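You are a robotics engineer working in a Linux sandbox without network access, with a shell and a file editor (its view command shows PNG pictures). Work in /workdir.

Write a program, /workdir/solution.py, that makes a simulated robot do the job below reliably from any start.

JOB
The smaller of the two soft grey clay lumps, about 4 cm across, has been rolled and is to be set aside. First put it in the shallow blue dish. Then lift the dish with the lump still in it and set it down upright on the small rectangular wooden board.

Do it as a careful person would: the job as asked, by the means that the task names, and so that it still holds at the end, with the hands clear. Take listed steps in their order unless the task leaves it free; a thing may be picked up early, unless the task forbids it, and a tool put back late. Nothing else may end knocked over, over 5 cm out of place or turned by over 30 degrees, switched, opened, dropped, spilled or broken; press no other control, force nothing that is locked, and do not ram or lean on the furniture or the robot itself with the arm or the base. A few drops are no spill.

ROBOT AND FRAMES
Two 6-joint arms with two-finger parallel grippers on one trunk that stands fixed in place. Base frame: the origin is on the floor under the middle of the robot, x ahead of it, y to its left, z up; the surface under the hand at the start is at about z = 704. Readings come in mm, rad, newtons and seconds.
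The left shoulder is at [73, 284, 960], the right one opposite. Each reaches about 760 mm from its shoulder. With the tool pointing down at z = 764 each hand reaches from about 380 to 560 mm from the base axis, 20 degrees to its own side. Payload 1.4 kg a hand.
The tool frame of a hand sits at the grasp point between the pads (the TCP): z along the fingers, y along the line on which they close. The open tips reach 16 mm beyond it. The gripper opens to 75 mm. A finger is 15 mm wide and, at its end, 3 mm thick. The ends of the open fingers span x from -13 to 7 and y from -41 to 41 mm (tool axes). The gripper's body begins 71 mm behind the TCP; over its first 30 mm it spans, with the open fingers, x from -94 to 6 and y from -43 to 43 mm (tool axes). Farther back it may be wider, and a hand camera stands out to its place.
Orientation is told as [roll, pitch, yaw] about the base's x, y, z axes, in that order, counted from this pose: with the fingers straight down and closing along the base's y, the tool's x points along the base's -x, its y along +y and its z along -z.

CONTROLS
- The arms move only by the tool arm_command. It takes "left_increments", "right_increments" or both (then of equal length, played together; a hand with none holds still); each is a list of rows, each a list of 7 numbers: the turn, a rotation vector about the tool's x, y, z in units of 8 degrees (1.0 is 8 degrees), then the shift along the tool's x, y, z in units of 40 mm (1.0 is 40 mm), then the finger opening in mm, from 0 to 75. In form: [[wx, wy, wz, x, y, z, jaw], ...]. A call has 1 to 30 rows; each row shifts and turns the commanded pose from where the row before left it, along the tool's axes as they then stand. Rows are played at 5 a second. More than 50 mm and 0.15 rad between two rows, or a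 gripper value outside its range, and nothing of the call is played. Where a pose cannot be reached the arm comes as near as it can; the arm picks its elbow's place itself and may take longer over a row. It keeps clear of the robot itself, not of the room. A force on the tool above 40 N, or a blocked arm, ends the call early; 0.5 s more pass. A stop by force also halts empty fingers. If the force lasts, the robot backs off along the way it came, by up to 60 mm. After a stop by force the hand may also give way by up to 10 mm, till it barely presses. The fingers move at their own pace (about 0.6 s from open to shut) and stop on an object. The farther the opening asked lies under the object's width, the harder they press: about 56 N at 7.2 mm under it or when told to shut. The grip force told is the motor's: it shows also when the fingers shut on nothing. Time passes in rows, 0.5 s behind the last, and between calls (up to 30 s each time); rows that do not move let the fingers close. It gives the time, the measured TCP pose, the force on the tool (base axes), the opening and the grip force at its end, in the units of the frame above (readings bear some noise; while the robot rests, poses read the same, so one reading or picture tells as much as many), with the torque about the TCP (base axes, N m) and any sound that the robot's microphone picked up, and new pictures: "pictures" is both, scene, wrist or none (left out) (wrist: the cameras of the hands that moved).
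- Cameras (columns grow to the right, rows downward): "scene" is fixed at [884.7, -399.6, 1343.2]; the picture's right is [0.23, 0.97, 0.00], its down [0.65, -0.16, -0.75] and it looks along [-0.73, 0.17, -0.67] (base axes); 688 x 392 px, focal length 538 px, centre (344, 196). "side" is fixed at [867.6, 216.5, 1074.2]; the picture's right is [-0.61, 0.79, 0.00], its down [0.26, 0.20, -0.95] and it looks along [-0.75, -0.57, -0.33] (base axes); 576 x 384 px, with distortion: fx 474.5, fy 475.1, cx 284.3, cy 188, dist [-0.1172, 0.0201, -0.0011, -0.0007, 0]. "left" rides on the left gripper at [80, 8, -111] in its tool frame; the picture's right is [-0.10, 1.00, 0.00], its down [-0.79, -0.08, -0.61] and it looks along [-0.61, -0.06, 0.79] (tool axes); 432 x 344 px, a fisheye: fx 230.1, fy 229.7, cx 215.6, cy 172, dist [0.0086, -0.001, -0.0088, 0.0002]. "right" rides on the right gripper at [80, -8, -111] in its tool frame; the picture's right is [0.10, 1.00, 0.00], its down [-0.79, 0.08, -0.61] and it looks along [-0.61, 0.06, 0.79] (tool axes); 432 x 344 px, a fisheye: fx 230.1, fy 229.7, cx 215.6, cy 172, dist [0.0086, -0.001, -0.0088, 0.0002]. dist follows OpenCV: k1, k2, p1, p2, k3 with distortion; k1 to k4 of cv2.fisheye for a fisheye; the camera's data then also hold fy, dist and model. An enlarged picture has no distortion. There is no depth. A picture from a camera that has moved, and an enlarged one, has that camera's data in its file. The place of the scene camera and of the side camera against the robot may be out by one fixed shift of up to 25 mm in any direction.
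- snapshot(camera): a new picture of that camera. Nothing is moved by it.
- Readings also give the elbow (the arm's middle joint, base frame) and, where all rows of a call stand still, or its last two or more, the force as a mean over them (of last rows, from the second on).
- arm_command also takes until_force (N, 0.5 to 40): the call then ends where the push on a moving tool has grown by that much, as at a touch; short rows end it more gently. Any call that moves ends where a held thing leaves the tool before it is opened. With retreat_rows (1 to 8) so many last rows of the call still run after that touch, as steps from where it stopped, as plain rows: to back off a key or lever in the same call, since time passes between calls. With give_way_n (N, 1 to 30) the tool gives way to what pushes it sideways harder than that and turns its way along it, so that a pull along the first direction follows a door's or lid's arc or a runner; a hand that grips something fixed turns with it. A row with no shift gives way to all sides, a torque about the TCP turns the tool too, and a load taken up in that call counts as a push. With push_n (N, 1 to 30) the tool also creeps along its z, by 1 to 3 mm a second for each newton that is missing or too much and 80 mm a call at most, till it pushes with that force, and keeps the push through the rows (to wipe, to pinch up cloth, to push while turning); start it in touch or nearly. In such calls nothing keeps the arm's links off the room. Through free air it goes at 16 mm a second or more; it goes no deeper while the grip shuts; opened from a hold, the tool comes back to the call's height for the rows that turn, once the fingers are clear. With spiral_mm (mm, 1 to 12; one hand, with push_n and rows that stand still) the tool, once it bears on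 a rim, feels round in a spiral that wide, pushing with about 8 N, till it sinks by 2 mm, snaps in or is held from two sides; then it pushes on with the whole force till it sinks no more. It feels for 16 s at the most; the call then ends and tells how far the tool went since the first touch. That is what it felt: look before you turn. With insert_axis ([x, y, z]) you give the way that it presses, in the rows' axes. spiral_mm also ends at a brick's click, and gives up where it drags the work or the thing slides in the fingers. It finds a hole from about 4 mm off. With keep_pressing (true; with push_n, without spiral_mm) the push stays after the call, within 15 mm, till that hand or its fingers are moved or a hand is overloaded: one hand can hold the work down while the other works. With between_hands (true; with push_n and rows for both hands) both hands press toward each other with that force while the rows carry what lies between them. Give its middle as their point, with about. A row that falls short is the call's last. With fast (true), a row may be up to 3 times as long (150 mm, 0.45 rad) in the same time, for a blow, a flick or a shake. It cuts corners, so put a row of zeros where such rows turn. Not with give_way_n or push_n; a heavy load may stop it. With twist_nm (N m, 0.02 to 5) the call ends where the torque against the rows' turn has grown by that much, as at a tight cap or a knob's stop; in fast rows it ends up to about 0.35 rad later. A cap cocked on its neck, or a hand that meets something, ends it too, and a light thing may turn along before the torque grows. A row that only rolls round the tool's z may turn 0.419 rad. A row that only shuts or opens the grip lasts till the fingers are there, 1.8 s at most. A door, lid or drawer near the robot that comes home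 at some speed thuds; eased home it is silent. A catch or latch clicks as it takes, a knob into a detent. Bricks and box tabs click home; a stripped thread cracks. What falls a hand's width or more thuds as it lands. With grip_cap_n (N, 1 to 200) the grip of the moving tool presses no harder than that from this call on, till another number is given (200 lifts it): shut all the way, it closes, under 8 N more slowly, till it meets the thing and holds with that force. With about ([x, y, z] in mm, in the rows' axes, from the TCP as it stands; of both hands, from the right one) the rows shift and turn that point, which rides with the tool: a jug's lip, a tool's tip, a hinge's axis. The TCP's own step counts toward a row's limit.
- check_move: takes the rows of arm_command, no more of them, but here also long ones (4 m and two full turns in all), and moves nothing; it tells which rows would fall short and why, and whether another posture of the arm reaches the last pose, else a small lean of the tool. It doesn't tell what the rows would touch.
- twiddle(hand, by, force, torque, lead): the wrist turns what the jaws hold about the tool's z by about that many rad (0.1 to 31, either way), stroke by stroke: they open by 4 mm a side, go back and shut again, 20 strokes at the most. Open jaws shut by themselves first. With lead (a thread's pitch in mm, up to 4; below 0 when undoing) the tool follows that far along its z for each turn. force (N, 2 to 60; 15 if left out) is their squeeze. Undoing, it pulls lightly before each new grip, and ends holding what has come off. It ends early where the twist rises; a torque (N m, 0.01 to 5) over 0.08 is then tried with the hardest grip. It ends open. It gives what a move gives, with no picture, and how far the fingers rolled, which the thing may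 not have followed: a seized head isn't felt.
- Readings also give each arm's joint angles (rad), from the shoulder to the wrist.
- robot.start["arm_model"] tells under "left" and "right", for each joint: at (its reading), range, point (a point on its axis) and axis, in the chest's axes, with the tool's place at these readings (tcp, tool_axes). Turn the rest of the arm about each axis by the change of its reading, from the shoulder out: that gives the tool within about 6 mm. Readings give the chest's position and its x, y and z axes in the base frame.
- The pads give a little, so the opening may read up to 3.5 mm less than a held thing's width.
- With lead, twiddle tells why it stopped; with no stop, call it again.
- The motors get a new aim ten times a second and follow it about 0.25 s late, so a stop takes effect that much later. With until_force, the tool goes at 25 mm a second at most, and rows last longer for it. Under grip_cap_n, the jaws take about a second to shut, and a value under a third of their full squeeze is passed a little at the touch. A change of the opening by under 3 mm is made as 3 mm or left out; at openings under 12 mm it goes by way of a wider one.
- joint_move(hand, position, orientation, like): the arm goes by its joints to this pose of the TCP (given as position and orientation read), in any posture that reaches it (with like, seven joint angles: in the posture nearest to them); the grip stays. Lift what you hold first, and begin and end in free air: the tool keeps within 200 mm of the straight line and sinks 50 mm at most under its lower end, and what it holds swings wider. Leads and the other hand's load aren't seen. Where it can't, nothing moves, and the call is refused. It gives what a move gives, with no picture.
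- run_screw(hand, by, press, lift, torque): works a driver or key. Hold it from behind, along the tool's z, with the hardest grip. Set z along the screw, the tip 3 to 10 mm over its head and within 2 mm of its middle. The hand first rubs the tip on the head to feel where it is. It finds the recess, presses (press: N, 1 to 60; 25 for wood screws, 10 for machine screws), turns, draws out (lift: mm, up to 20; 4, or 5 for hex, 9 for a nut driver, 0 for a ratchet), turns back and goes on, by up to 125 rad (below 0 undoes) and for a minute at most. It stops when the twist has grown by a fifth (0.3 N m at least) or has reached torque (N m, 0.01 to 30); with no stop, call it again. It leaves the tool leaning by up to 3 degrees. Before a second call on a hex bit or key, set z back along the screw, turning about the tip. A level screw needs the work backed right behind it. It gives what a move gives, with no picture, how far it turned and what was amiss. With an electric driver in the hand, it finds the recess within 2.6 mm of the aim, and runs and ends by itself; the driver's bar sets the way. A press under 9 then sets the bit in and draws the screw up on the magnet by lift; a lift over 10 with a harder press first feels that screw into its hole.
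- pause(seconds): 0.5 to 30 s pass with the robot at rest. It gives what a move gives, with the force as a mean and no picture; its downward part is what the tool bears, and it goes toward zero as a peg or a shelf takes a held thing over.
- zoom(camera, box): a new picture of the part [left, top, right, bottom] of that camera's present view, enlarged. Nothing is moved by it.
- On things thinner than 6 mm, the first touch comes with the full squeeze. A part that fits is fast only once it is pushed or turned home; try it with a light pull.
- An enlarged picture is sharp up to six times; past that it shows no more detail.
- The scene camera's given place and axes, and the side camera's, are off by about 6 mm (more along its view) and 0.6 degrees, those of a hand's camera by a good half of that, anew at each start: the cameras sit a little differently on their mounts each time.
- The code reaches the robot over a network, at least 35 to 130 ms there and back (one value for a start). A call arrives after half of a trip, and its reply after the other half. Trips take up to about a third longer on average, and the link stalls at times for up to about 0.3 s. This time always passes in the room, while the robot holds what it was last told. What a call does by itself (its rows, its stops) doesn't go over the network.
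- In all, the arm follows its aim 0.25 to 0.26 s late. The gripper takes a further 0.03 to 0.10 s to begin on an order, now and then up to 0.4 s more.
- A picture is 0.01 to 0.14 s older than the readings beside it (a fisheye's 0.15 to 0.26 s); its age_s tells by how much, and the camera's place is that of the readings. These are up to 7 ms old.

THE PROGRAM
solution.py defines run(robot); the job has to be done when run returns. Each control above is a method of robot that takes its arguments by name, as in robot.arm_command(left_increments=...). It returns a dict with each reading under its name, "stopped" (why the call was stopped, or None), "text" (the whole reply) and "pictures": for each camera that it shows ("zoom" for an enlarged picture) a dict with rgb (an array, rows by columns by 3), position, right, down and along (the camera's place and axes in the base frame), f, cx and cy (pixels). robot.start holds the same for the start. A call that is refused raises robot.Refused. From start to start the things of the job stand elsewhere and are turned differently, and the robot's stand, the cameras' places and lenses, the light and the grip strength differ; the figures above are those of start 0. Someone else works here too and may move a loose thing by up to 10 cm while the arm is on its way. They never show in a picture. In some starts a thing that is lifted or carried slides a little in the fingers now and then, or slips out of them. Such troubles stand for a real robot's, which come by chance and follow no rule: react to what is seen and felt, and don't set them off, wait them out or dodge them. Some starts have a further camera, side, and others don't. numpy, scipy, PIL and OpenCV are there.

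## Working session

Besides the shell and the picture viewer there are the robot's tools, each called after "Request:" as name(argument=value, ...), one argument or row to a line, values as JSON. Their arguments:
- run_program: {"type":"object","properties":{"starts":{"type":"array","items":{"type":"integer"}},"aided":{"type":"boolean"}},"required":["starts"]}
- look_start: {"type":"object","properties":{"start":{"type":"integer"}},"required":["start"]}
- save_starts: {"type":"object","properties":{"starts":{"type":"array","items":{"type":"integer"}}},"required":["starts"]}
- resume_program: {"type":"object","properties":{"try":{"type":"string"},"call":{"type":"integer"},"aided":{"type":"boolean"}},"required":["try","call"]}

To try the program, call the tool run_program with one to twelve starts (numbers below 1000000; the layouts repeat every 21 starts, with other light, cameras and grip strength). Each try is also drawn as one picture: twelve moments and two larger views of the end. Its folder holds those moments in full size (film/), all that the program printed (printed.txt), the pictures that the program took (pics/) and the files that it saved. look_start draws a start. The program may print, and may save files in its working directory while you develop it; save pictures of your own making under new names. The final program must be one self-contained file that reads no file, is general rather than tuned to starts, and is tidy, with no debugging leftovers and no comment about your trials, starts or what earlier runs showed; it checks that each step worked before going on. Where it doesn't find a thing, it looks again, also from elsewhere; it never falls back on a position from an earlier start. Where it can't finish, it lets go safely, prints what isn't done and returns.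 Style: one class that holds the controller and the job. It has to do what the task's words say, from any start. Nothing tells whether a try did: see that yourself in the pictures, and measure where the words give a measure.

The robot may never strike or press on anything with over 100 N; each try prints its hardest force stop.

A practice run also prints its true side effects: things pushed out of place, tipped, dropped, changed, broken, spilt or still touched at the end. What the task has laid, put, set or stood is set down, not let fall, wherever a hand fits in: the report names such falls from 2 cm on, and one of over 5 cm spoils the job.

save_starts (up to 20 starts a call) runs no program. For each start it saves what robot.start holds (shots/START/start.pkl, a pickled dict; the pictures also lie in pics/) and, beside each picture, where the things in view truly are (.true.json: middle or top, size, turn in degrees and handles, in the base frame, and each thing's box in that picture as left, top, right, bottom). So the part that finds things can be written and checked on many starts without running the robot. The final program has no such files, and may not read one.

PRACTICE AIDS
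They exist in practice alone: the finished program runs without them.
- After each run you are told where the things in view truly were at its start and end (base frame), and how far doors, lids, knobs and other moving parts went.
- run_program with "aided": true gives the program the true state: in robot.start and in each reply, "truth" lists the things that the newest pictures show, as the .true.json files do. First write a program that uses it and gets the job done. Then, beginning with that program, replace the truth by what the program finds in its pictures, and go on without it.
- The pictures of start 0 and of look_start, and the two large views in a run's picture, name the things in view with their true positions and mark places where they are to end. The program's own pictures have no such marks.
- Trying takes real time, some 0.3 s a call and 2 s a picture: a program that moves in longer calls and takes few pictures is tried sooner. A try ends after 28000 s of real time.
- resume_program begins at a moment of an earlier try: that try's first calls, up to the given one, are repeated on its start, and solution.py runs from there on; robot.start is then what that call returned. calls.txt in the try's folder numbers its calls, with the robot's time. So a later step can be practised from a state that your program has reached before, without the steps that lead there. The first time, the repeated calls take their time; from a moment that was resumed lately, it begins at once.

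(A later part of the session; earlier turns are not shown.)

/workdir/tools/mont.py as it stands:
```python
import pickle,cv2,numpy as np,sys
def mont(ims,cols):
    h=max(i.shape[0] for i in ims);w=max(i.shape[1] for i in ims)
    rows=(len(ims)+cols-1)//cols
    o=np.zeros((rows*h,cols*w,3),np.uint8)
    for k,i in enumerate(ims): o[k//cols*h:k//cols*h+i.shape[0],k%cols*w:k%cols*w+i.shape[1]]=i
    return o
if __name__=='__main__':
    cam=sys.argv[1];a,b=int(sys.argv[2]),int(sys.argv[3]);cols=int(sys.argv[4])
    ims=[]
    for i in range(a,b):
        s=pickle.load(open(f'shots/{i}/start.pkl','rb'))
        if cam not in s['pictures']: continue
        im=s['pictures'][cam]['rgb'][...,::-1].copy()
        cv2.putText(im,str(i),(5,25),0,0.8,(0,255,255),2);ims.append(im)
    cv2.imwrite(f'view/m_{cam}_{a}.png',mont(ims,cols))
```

View /workdir/view/m_scene_0.png

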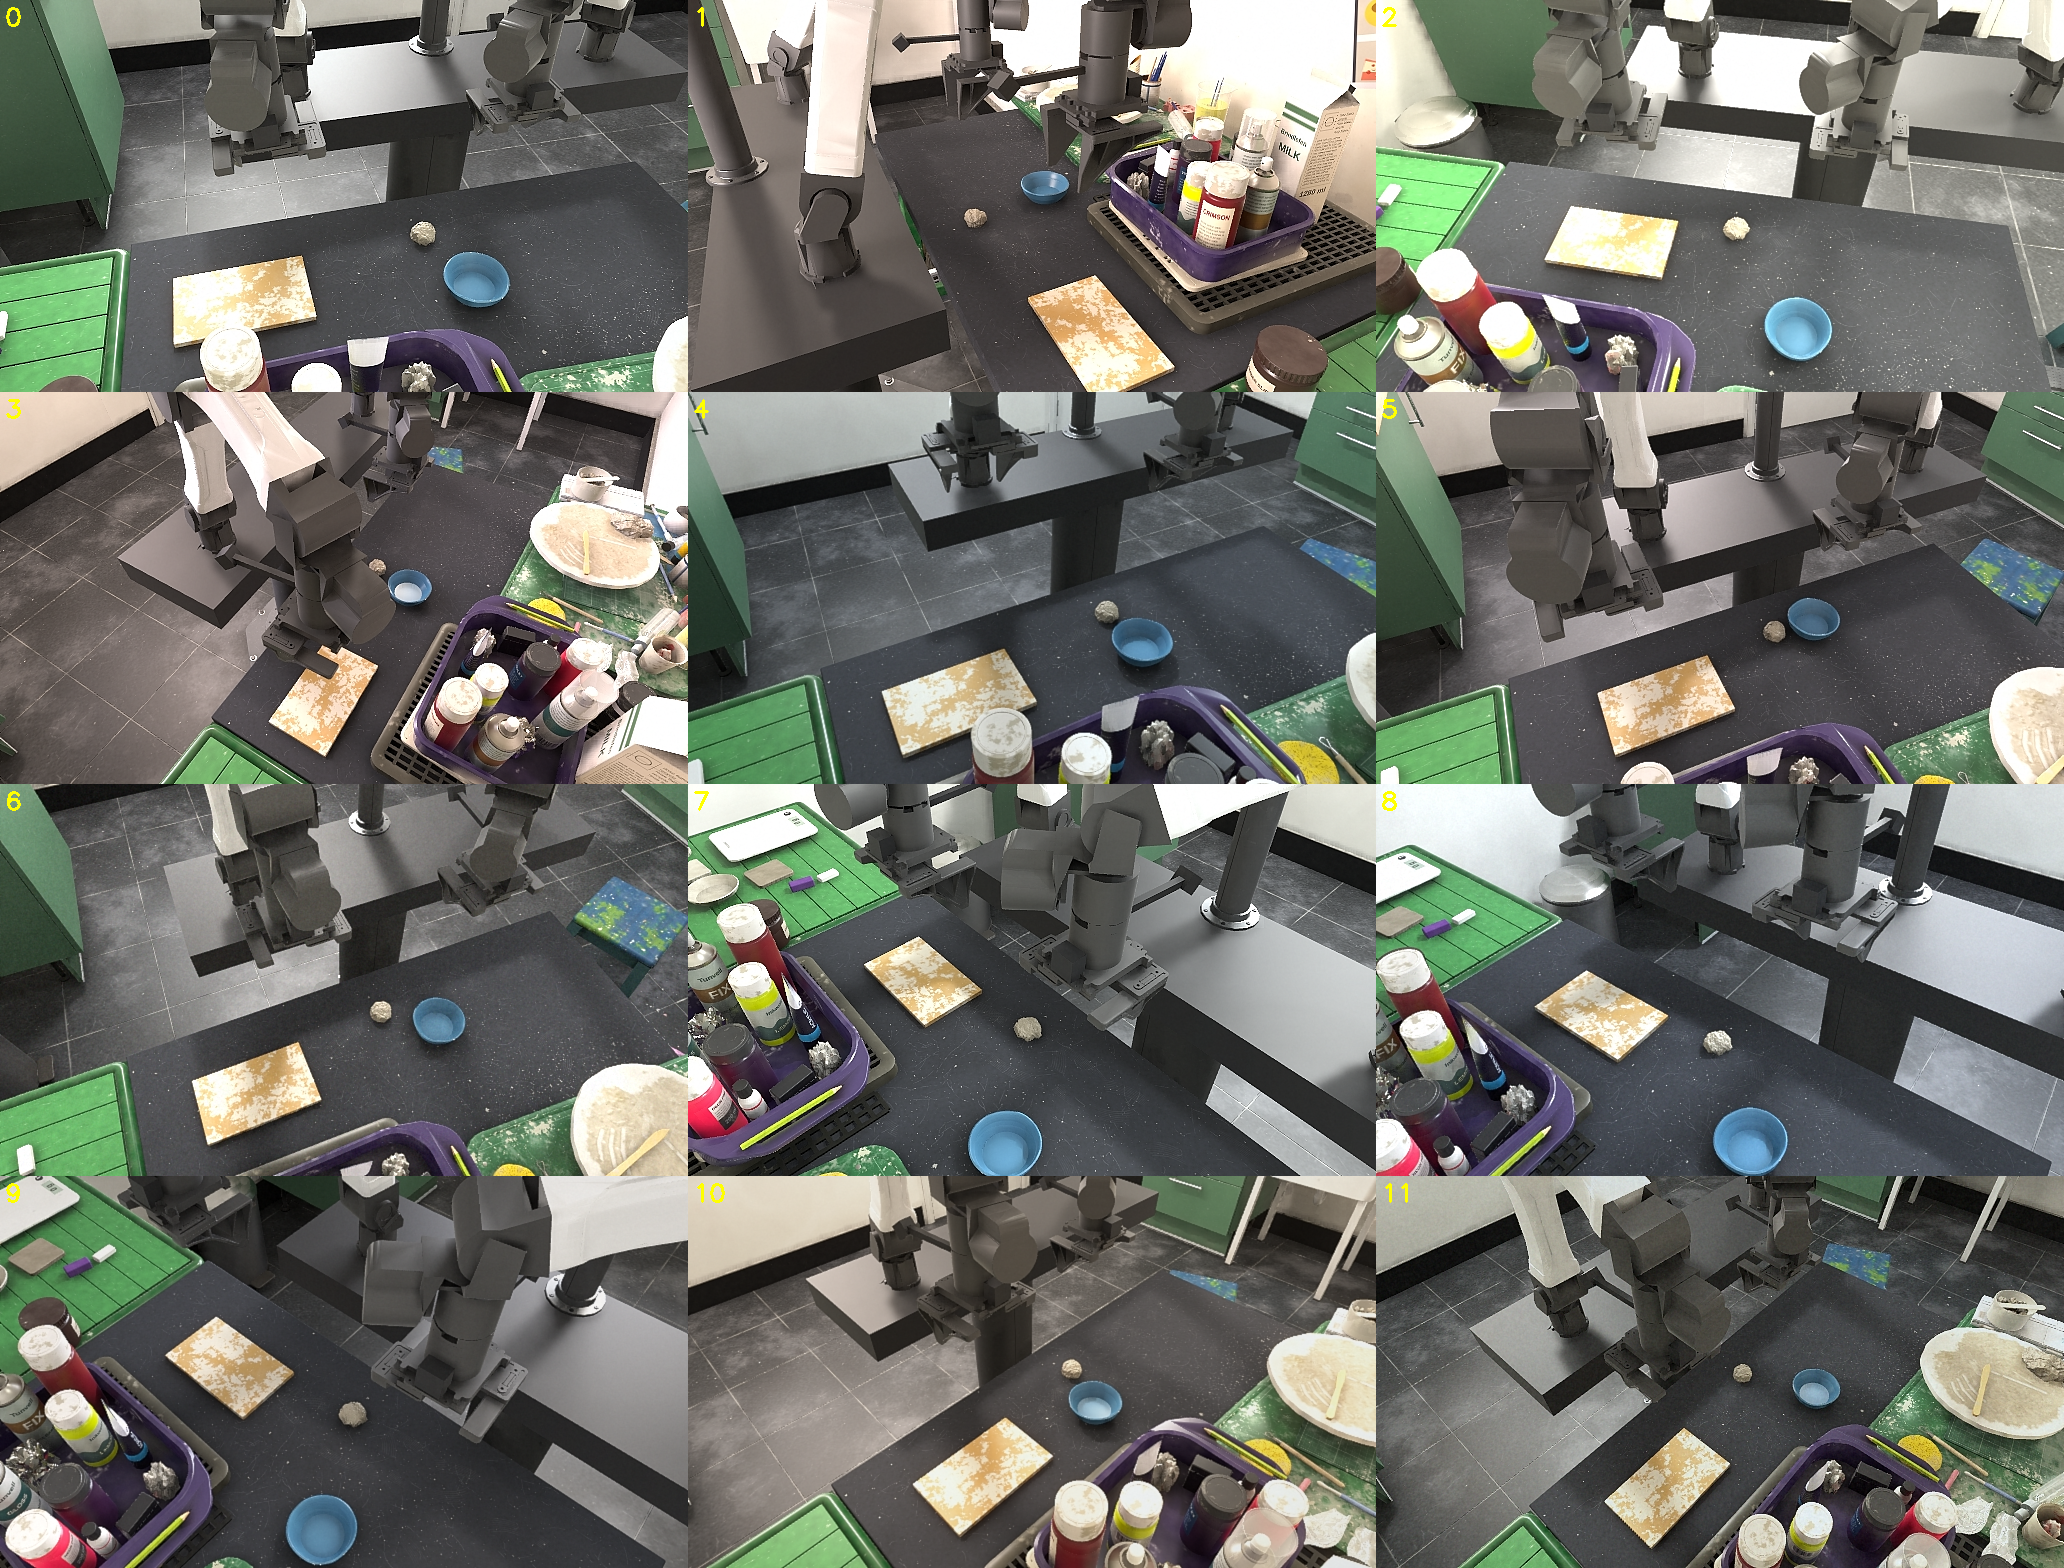

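View /workdir/view/m_scene_12.png

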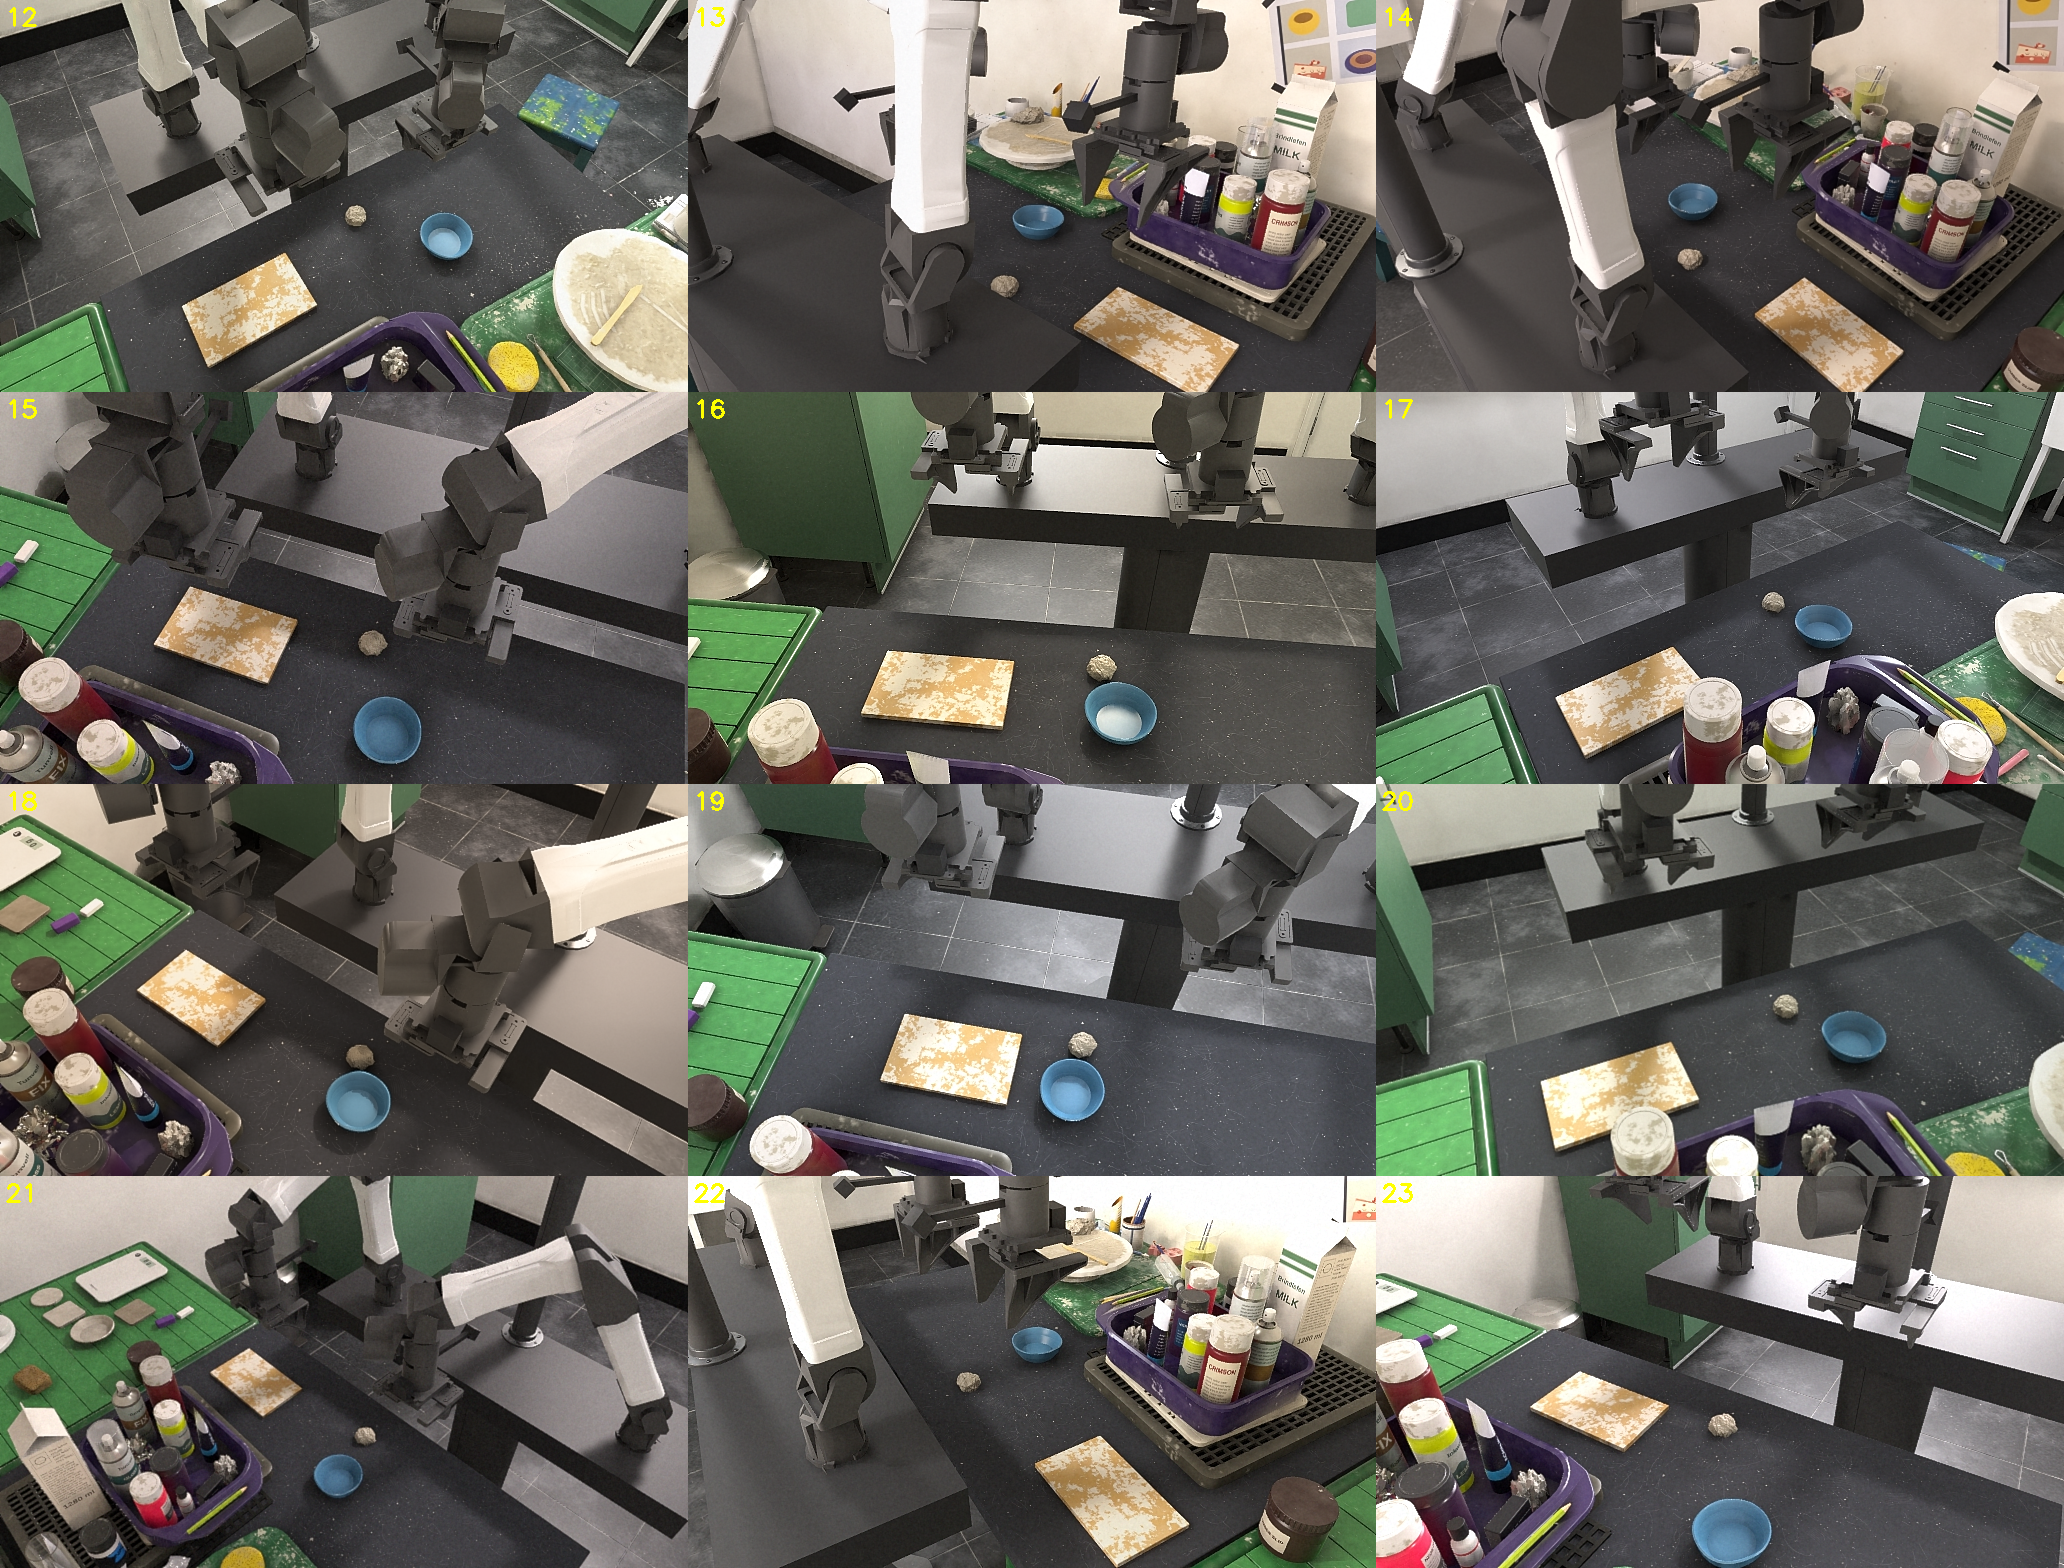

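```bash
cd /workdir; python3 tools/mont.py right 0 9 3; python3 - <<'E'
import json,glob,pickle,numpy as np
T={}
for f in glob.glob('shots/0/pics/*.true.json')+glob.glob('shots/21/pics/*.true.json')+glob.glob('shots/6/pics/*.true.json')+glob.glob('shots/14/pics/*.true.json'):
    for t in json.load(open(f))['things']: T.setdefault(t['name'],t)
for n,t in T.items(): print(n,t['centre'],t.get('size'),t.get('foot_top_z'))
for i in range(0,40,3):
    s=pickle.load(open(f'shots/{i}/start.pkl','rb'))
    print(i,[(c,p['rgb'].shape[:2],round(p['f']),p.get('model'),p['position'].round().tolist()) for c,p in s['pictures'].items() if c!='left'])
for i in range(0,21,4):
    for t in json.load(open(f'shots/{i}/pics/000_scene.true.json'))['things']:
        if t['name']=='small clay lump': print(i,(np.array(t['corners'])-t['centre']).tolist())
E
```

```text
small clay lump [315.0, -131.0, 714.0] None None
blue pinch pot [436.0, -92.0, 720.0] [96.0, 91.0, 31.0] [704.0, 735.0]
small ware board [375.0, -435.0, 708.0] [200.0, 120.0, 9.0] [704.0, 713.0]
crimson paint cap [590.0, -443.0, 894.0] [56.0, 56.0, 30.0] [879.0, 909.0]
crimson paint bottle [590.0, -443.0, 821.0] [60.0, 60.0, 165.0] [739.0, 904.0]
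blue paint tube [590.0, -306.0, 813.0] [43.0, 30.0, 128.0] [749.0, 877.0]
neon yellow paint cap [622.0, -367.0, 854.0] [49.0, 49.0, 24.0] [842.0, 866.0]
neon yellow paint bottle [622.0, -367.0, 800.0] [52.0, 52.0, 122.0] [739.0, 861.0]
blue tube's cap [590.0, -306.0, 752.0] [31.0, 30.0, 25.0] [739.0, 764.0]
white tissue ball [595.0, -242.0, 770.0] [40.0, 42.0, 62.0] [739.0, 801.0]
fixative spray button [662.0, -444.0, 902.0] None None
fixative spray [662.0, -444.0, 814.0] [53.0, 53.0, 150.0] [739.0, 889.0]
brown jar lid [534.0, -643.0, 772.0] [77.0, 77.0, 14.0] [765.0, 779.0]
dark purple paint cap [685.0, -280.0, 845.0] [54.0, 54.0, 17.0] [837.0, 854.0]
purple paint caddy [664.0, -311.0, 768.0] [344.0, 232.0, 64.0] [736.0, 800.0]
cream slotted lid [658.0, -353.0, 732.0] [266.0, 236.0, 8.0] [728.0, 736.0]
black pastel box [648.0, -213.0, 770.0] [22.0, 52.0, 62.0] [739.0, 801.0]
lime pencil [665.0, -160.0, 803.0] [130.0, 7.0, 7.0] [799.0, 806.0]
0 [('scene', (392, 688), 538, None, [885.0, -400.0, 1343.0]), ('right', (344, 432), 230, 'fisheye', [238.0, -384.0, 1042.0]), ('side', (384, 576), 474, 'radial', [868.0, 216.0, 1074.0])]
3 [('scene', (392, 688), 408, None, [567.0, -681.0, 1429.0]), ('right', (344, 432), 230, 'fisheye', [268.0, -447.0, 1047.0]), ('side', (384, 576), 474, 'radial', [728.0, 339.0, 1104.0])]
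6 [('scene', (392, 688), 471, None, [713.0, -380.0, 1493.0]), ('right', (344, 432), 230, 'fisheye', [195.0, -290.0, 1088.0]), ('side', (384, 576), 474, 'radial', [231.0, -986.0, 1019.0])]
9 [('scene', (392, 688), 538, None, [628.0, 117.0, 1436.0]), ('right', (344, 432), 230, 'fisheye', [217.0, -384.0, 1123.0]), ('side', (384, 576), 474, 'radial', [371.0, 487.0, 1060.0])]
12 [('scene', (392, 688), 459, None, [732.0, -366.0, 1457.0]), ('right', (344, 432), 230, 'fisheye', [237.0, -243.0, 1074.0]), ('side', (384, 576), 474, 'radial', [772.0, 357.0, 1134.0])]
15 [('scene', (392, 688), 538, None, [676.0, -32.0, 1457.0]), ('right', (344, 432), 230, 'fisheye', [262.0, -320.0, 1091.0]), ('side', (384, 576), 474, 'radial', [790.0, 295.0, 986.0])]
18 [('scene', (392, 688), 538, None, [646.0, 64.0, 1452.0]), ('right', (344, 432), 230, 'fisheye', [186.0, -420.0, 1082.0]), ('side', (384, 576), 453, 'radial', [515.0, -1007.0, 1018.0])]
21 [('scene', (392, 688), 538, None, [861.0, 343.0, 1627.0]), ('right', (344, 432), 230, 'fisheye', [237.0, -362.0, 1039.0]), ('side', (384, 576), 474, 'radial', [864.0, 246.0, 1000.0])]
24 [('scene', (392, 688), 538, None, [-98.0, -747.0, 1304.0]), ('right', (344, 432), 230, 'fisheye', [206.0, -378.0, 1052.0]), ('side', (384, 576), 474, 'radial', [818.0, 294.0, 1002.0])]
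27 [('scene', (392, 688), 428, None, [470.0, -810.0, 1341.0]), ('right', (344, 432), 230, 'fisheye', [218.0, -266.0, 1124.0]), ('side', (384, 576), 474, 'radial', [648.0, 434.0, 1075.0])]
30 [('scene', (392, 688), 411, None, [560.0, -640.0, 1441.0]), ('right', (344, 432), 230, 'fisheye', [189.0, -296.0, 1075.0]), ('side', (384, 576), 474, 'radial', [630.0, 380.0, 1124.0])]
33 [('scene', (392, 688), 516, None, [664.0, 266.0, 1370.0]), ('right', (344, 432), 230, 'fisheye', [285.0, -242.0, 1035.0]), ('side', (384, 576), 474, 'radial', [597.0, -1185.0, 1200.0])]
36 [('scene', (392, 688), 417, None, [594.0, -501.0, 1463.0]), ('right', (344, 432), 230, 'fisheye', [201.0, -371.0, 1084.0]), ('side', (384, 576), 474, 'radial', [-48.0, -1193.0, 1249.0])]
39 [('scene', (392, 688), 538, None, [667.0, 196.0, 1331.0]), ('right', (344, 432), 230, 'fisheye', [190.0, -294.0, 1066.0]), ('side', (384, 576), 420, 'radial', [437.0, -999.0, 1136.0])]
0 [[15.0, 13.0, -2.0], [-7.0, 21.0, -1.0], [-15.0, -14.0, -9.0], [14.0, -17.0, -1.0]]
4 [[15.0, 13.0, -2.0], [-7.0, 21.0, -1.0], [-15.0, -14.0, -9.0], [14.0, -17.0, -1.0]]
8 [[15.0, 13.0, -2.0], [-7.0, 21.0, -1.0], [-15.0, -14.0, -9.0], [14.0, -17.0, -1.0]]
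12 [[15.0, 13.0, -2.0], [-7.0, 21.0, -1.0], [-15.0, -14.0, -9.0], [14.0, -17.0, -1.0]]
16 [[15.0, 13.0, -2.0], [-7.0, 21.0, -1.0], [-15.0, -14.0, -9.0], [14.0, -17.0, -1.0]]
20 [[15.0, 13.0, -2.0], [-7.0, 21.0, -1.0], [-15.0, -14.0, -9.0], [14.0, -17.0, -1.0]]
```

View /workdir/view/m_right_0.png

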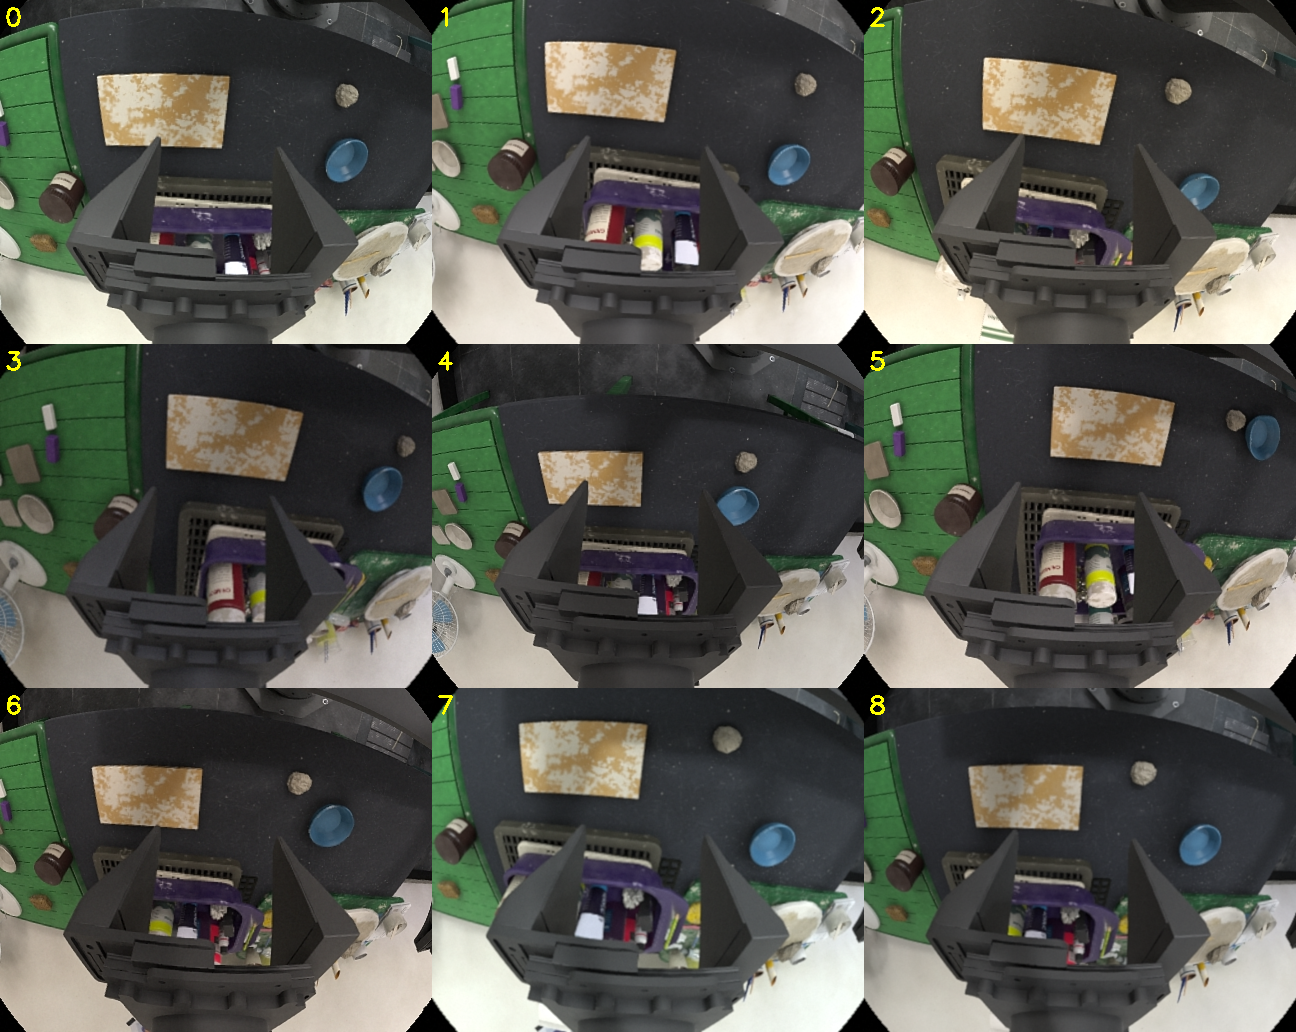

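```bash
cd /workdir; cat > tools/geo.py <<'E'
import numpy as np, cv2, json, glob, pickle
from scipy.spatial.transform import Rotation as Rot
from scipy.optimize import least_squares
def camR(p): return np.array([p['right'],p['down'],p['along']],float).T
def proj_c(p,Q):
    Q=np.asarray(Q,float); x,y,z=Q[...,0],Q[...,1],Q[...,2]
    f=p['f'];fy=p.get('fy',f);m=p.get('model')
    if m=='fisheye':
        r=np.hypot(x,y)+1e-9;t=np.arctan2(r,z);k=p['dist'];t2=t*t
        d=t*(1+t2*(k[0]+t2*(k[1]+t2*(k[2]+t2*k[3]))));a,b=d*x/r,d*y/r
    else:
        a,b=x/z,y/z
        if m=='radial':
            k1,k2,p1,p2,k3=p['dist'];r2=a*a+b*b;g=1+r2*(k1+r2*(k2+r2*k3))
            a,b=a*g+2*p1*a*b+p2*(r2+2*a*a),b*g+p1*(r2+2*b*b)+2*p2*a*b
    return np.stack([f*a+p['cx'],fy*b+p['cy']],-1)
def proj(p,P): return proj_c(p,(np.asarray(P,float)-p['position'])@camR(p))
def rays_c(p,uv):
    uv=np.asarray(uv,float).reshape(-1,1,2);K=np.array([[p['f'],0,p['cx']],[0,p.get('fy',p['f']),p['cy']],[0,0,1]])
    m=p.get('model')
    if m=='fisheye': n=cv2.fisheye.undistortPoints(uv,K,np.array(p['dist'],float))
    else: n=cv2.undistortPoints(uv,K,np.array(p['dist'],float) if m else None)
    n=np.c_[n.reshape(-1,2),np.ones(len(n))];return n/np.linalg.norm(n,axis=1)[:,None]
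def rays(p,uv): return rays_c(p,uv)@camR(p).T
def hit(p,uv,z):
    d=rays(p,uv);return p['position']+d*((z-p['position'][2])/d[:,2])[:,None]
def truth(i):
    T={}
    for f in glob.glob(f'shots/{i}/pics/*.true.json'):
        for t in json.load(open(f))['things']: T.setdefault(t['name'],t)
    return T
def start(i): return pickle.load(open(f'shots/{i}/start.pkl','rb'))
E
python3 - <<'E'
import sys; sys.path.insert(0,'tools')
from geo import *
from mont import mont
ims=[]
for i in range(0,40):
    s=start(i);T=truth(i)
    for c in ('right','scene'):
        pass
    p=s['pictures']['right']
    im=p['rgb'][...,::-1].copy()
    im=cv2.resize(im,None,fx=1,fy=1)
    b=np.array(T['small ware board']['centre']);
    C=np.array([[b[0]+x,b[1]+y,713] for x,y in((-60,-100),(60,-100),(60,100),(-60,100))])
    cv2.polylines(im,[np.int32(proj(p,C))],True,(0,0,255),1)
    d=np.array(T['blue pinch pot']['centre']);a=np.linspace(0,6.3,40)
    cv2.polylines(im,[np.int32(proj(p,np.c_[d[0]+47*np.cos(a),d[1]+47*np.sin(a),735+0*a]))],True,(0,0,255),1)
    cv2.circle(im,tuple(np.int32(proj(p,T['small clay lump']['centre']))),3,(0,0,255),1)
    ims.append(im[:240])
cv2.imwrite('view/a.png',mont(ims[:12],3))
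E
```

```text
(no output)
```

View /workdir/view/a.png

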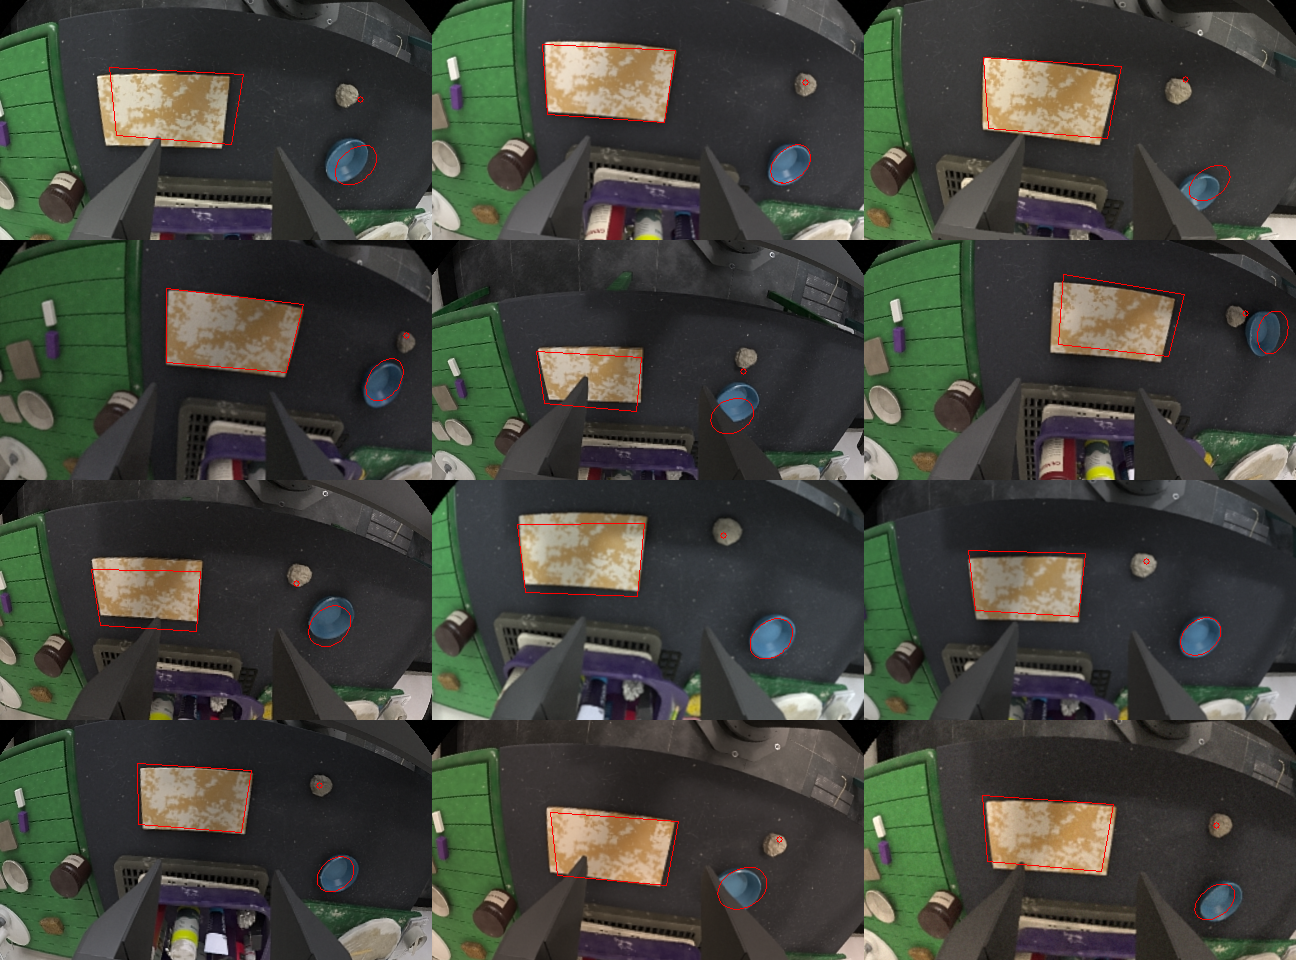

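```bash
cd /workdir
cat > solution.py <<'E'
import numpy as np, pickle
from scipy.spatial.transform import Rotation as Rot
R0=np.diag([-1.,1,-1])
def ori(r,p,y): return Rot.from_euler('xyz',[r,p,y],degrees=True).as_matrix()@R0
class X:
    def __init__(s,robot):
        s.r=robot; s.last=robot.start; s.log=[('start',robot.start)]
        s.cmd={h:s.pose(h) for h in('left','right')}; s.jaw={'left':75,'right':75}
    def pose(s,h): return np.array(s.last[h+'_position']),Rot.from_euler('xyz',s.last[h+'_orientation']).as_matrix()@R0
    def rows(s,h,p,R,jaw,step=30):
        p0,Ra=s.cmd[h];w=Rot.from_matrix(Ra.T@R).as_rotvec()
        n=int(max(1,np.ceil(np.linalg.norm(p-p0)/step),np.ceil(np.linalg.norm(w)/0.12)))
        return [[*(w/n/np.radians(8)),*((Ra@Rot.from_rotvec(w*k/n).as_matrix()).T@(p-p0)/n/40),jaw] for k in range(n)]
    def go(s,h,p,R,jaw=None,pics='wrist',tag='',step=30,**kw):
        p=np.array(p,float)
        if jaw is not None: s.jaw[h]=jaw
        rows=s.rows(h,p,R,s.jaw[h],step)+[[0]*6+[s.jaw[h]]]*2
        s.last=s.r.arm_command(**{h+'_increments':rows},pictures=pics,**kw)
        s.cmd[h]=(p,R);q,Q=s.pose(h)
        print(tag,h,'cmd',p.round(1),'err',(q-p).round(1),'rot',np.degrees(Rot.from_matrix(Q@R.T).as_rotvec()).round(1),'F',s.last[h+'_force'],'w',s.last[h+'_width'],s.last[h+'_gripper_force'],s.last['stopped'],'t',s.last['clock'])
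        s.log.append((tag,s.last))
    def zoom(s,cam,P,half,tag):
        p=s.r.start['pictures'][cam];c=np.array([p['right'],p['down'],p['along']])@(np.array(P)-p['position'])
        u,v=p['f']*c[0]/c[2]+p['cx'],p['f']*c[1]/c[2]+p['cy'];H,W=p['rgb'].shape[:2]
        b=[int(max(0,u-half*1.4)),int(max(0,v-half)),int(min(W,u+half*1.4)),int(min(H,v+half))]
        try: s.log.append((tag,s.r.zoom(camera=cam,box=b)))
        except s.r.Refused as e: print(e)
def run(robot):
    x=X(robot);T={t['name']:t for t in robot.start['truth']} if isinstance(robot.start['truth'],list) else None
    if T is None: print(robot.start['truth']); T={t['name']:t for t in robot.start['truth']['things']}
    L=np.array(T['small clay lump']['centre']);D=np.array(T['blue pinch pot']['centre']);B=np.array(T['small ware board']['centre'])
    x.zoom('side',D,40,'zdish');x.zoom('scene',D,40,'zdish2');x.zoom('side',L,25,'zlump')
    x.go('left',[300,220,950],ori(0,0,0),tag='park',pics='none')
    print(x.last['text'])
    x.go('right',[350,-280,930],ori(0,0,0),tag='look')
    x.log.append(('zfing',robot.zoom(camera='right',box=[130,100,310,240])))
    x.go('right',[350,-280,930],ori(0,0,0),tag='still')
    x.go('right',[350,-280,860],ori(0,0,0),tag='look2')
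    x.go('right',[350,-280,930],ori(0,0,0),tag='look3')
    x.go('right',[350,-220,900],ori(0,0,0),tag='look4')
    x.go('right',[350,-280,930],ori(0,0,0),tag='look5')
    x.go('right',[350,-280,900],ori(0,0,45),tag='yaw45')
    x.go('right',[350,-280,900],ori(0,0,90),tag='yaw90')
    x.go('right',[350,-280,900],ori(0,0,-45),tag='yaw-45')
    x.go('right',[350,-280,900],ori(25,0,0),tag='roll25')
    x.go('right',[L[0],L[1],830],ori(0,0,0),tag='L830')
    x.go('right',[L[0],L[1],780],ori(0,0,0),tag='L780',pics='both')
    x.zoom('side',[L[0],L[1],820],60,'zhand')
    x.go('right',[L[0],L[1],780],ori(0,0,90),tag='L780y',pics='both')
    x.zoom('side',[L[0],L[1],820],60,'zhand2')
    x.go('right',[L[0],L[1],830],ori(0,0,0),tag='L830b')
    x.go('right',[D[0],D[1],830],ori(0,0,0),tag='D830')
    x.go('right',[D[0],D[1],790],ori(0,0,0),tag='D790',jaw=30)
    x.log.append(('zd',robot.zoom(camera='right',box=[130,60,310,220])))
    x.go('right',[D[0],D[1]-45,790],ori(25,0,0),tag='Droll',jaw=20)
    x.go('right',[D[0],D[1]-45,830],ori(25,0,0),tag='Droll2',jaw=0)
    x.log.append(('zd',robot.zoom(camera='right',box=[130,60,310,220])))
    x.go('right',[B[0],B[1]-45,830],ori(25,0,0),tag='Broll')
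    x.go('right',[B[0],B[1]-45,770],ori(25,0,0),tag='Broll2')
    print(robot.check_move(right_increments=x.rows('right',np.array([700,-100,720.]),ori(0,0,0),20))['text'])
    pickle.dump(x.log,open('log.pkl','wb'))
E
```

```text
(no output)
```

Request:
run_program(
  starts=[0],
  aided=true,
)

```text
start 0: the program ran to its end; ended at 50 s after 30 calls; force stops 0; side effects: none; picture: runs/003_start0/film.png
truly, at the start (base frame, mm): small clay lump middle [315.0, -131.0, 714.0]; blue pinch pot middle [436.0, -92.0, 720.0], turned 146.0 degrees; small ware board middle [375.0, -435.0, 708.0], turned -90.0 degrees; crimson paint cap middle [590.0, -443.0, 894.0], turned -90.0 degrees; crimson paint bottle middle [590.0, -443.0, 821.0], turned -90.0 degrees; blue paint tube middle [590.0, -306.0, 813.0], turned -98.0 degrees; neon yellow paint cap middle [622.0, -367.0, 854.0], turned -90.0 degrees; neon yellow paint bottle middle [622.0, -367.0, 800.0], turned -90.0 degrees; blue tube's cap middle [590.0, -306.0, 752.0], turned -98.0 degrees; white tissue ball middle [595.0, -242.0, 770.0], turned -90.0 degrees; fixative spray button middle [662.0, -444.0, 902.0], slid to -0.0 (shut 0.0, open 3.0); fixative spray middle [662.0, -444.0, 814.0], turned -98.0 degrees; brown jar lid middle [534.0, -643.0, 772.0], turned -90.0 degrees; dark purple paint cap middle [685.0, -280.0, 845.0], turned -90.0 degrees; purple paint caddy middle [664.0, -311.0, 768.0], turned -90.0 degrees; cream slotted lid middle [658.0, -353.0, 732.0], turned -95.0 degrees
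truly, at the end (base frame, mm): small clay lump middle [315.0, -131.0, 714.0]; blue pinch pot middle [436.0, -92.0, 720.0], turned 146.0 degrees; small ware board middle [375.0, -435.0, 708.0], turned -90.0 degrees; crimson paint bottle middle [590.0, -443.0, 821.0], turned -90.0 degrees; brown jar lid middle [534.0, -643.0, 772.0], turned -90.0 degrees; brown slip jar middle [534.0, -643.0, 740.0], turned -90.0 degrees; crimson paint cap middle [590.0, -443.0, 894.0], turned -90.0 degrees; neon yellow paint bottle middle [622.0, -367.0, 800.0], turned -90.0 degrees; blue paint tube middle [590.0, -306.0, 813.0], turned -98.0 degrees; blue tube's cap middle [590.0, -306.0, 752.0], turned -98.0 degrees; neon yellow paint cap middle [622.0, -367.0, 854.0], turned -90.0 degrees; fixative spray middle [662.0, -444.0, 814.0], turned -98.0 degrees; cream slotted lid middle [658.0, -353.0, 732.0], turned -95.0 degrees; fixative spray button middle [662.0, -444.0, 902.0], slid to -0.0 (shut 0.0, open 3.0); white tissue ball middle [595.0, -242.0, 770.0], turned -90.0 degrees; purple paint caddy middle [664.0, -311.0, 768.0], turned -90.0 degrees
truly, parts that move: fixative spray button slides from 0 (shut) to 3 (open) mm: -0 at the start, -0 to -0 on the way, -0 at the end
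[-3.9, -0.8, -0.8] w 74.9 0.1 None t 5.2
still right cmd [ 350. -280.  930.] err [-1.4 -0.2  0.5] rot [ 0.4 -0.5  0.2] F [-3.5, -0.8, -1.2] w 74.9 0.1 None t 6.6
look2 right cmd [ 350. -280.  860.] err [1.8 0.4 3.5] rot [ 0.3 -0.7  0.1] F [0.0, -0.5, 1.3] w 74.9 0.1 None t 8.3
look3 right cmd [ 350. -280.  930.] err [-2.   0.2 -5.3] rot [0.3 0.7 0.1] F [0.2, 0.0, -1.9] w 74.9 0.1 None t 9.9
look4 right cmd [ 350. -220.  900.] err [1.5 0.5 3.8] rot [ 0.6 -0.6  0.1] F [-1.1, -1.5, 1.5] w 74.9 0.0 None t 11.6
look5 right cmd [ 350. -280.  930.] err [-2.6  1.4 -4.9] rot [ 0.2  0.7 -0. ] F [0.9, 1.2, -1.6] w 74.9 0.0 None t 13.3
yaw45 right cmd [ 350. -280.  900.] err [-0.8 -0.4 -2.5] rot [ 0.1  0.5 -0.3] F [3.5, 0.5, -0.5] w 74.9 0.0 None t 15.8
yaw90 right cmd [ 350. -280.  900.] err [-0.4 -1.  -1.8] rot [ 0.   0.3 -0.7] F [2.2, 0.4, 0.2] w 74.9 0.0 None t 18.2
yaw-45 right cmd [ 350. -280.  900.] err [-0.1  1.1 -2.1] rot [0.  0.4 0.6] F [4.3, 0.9, 0.7] w 74.9 0.0 None t 23.3
roll25 right cmd [ 350. -280.  900.] err [-0.9  0.3  0. ] rot [-0.4 -0.4  0.2] F [-3.5, 1.3, -0.6] w 74.9 0.1 None t 26.0
L830 right cmd [ 315. -131.  830.] err [-1.7 -0.1  0.3] rot [ 0.4 -0.1  0.2] F [-2.5, -1.7, 0.0] w 74.9 0.1 None t 28.2
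L780 right cmd [ 315. -131.  780.] err [1.7 1.9 3.2] rot [ 0.6 -0.5  0.2] F [0.6, -0.5, 1.5] w 74.9 0.1 None t 29.7
L780y right cmd [ 315. -131.  780.] err [-0.6 -1.6 -2.8] rot [-0.5  0.4 -0.5] F [3.1, 1.7, -1.7] w 74.9 0.1 None t 33.8
L830b right cmd [ 315. -131.  830.] err [-0.5  1.2 -2.2] rot [-0.2  0.2  0.5] F [0.0, 1.2, -1.8] w 74.9 0.1 None t 37.8
D830 right cmd [436. -92. 830.] err [-0.2  1.8  3.5] rot [ 0.2 -0.7  0.1] F [-6.4, -3.2, 1.1] w 74.9 0.0 None t 39.9
D790 right cmd [436. -92. 790.] err [2.1 3.4 6.9] rot [ 0.2 -0.8  0.1] F [0.2, 0.1, 2.0] w 29.5 0.0 None t 41.4
Droll right cmd [ 436. -137.  790.] err [-1.8 -0.4 -6.3] rot [-0.8  0.7 -0.1] F [5.1, 0.4, -0.8] w 19.7 0.0 None t 43.4
Droll2 right cmd [ 436. -137.  830.] err [-3.6 -0.4 -8.2] rot [-0.6  1.  -0.2] F [-1.1, 0.9, -2.2] w 0.0 43.2 None t 44.9
Broll right cmd [ 375. -480.  830.] err [1.3 1.2 3.6] rot [-0.  -0.6 -0.3] F [-4.0, 3.6, -0.4] w 0.0 43.5 None t 48.5
Broll2 right cmd [ 375. -480.  770.] err [ 3.3 -0.2  5.8] rot [-0.3 -0.8 -0.3] F [-0.2, -1.2, 1.8] w 0.0 43.4 None t 50.0
right hand would fall short: row 10, 11, 12, 13, 14, 15, 16, 17 (row 10: the arm can't take that pose from this posture; short by 21.0 mm and 0.017 rad; no clear posture reaches the last pose from here)
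```

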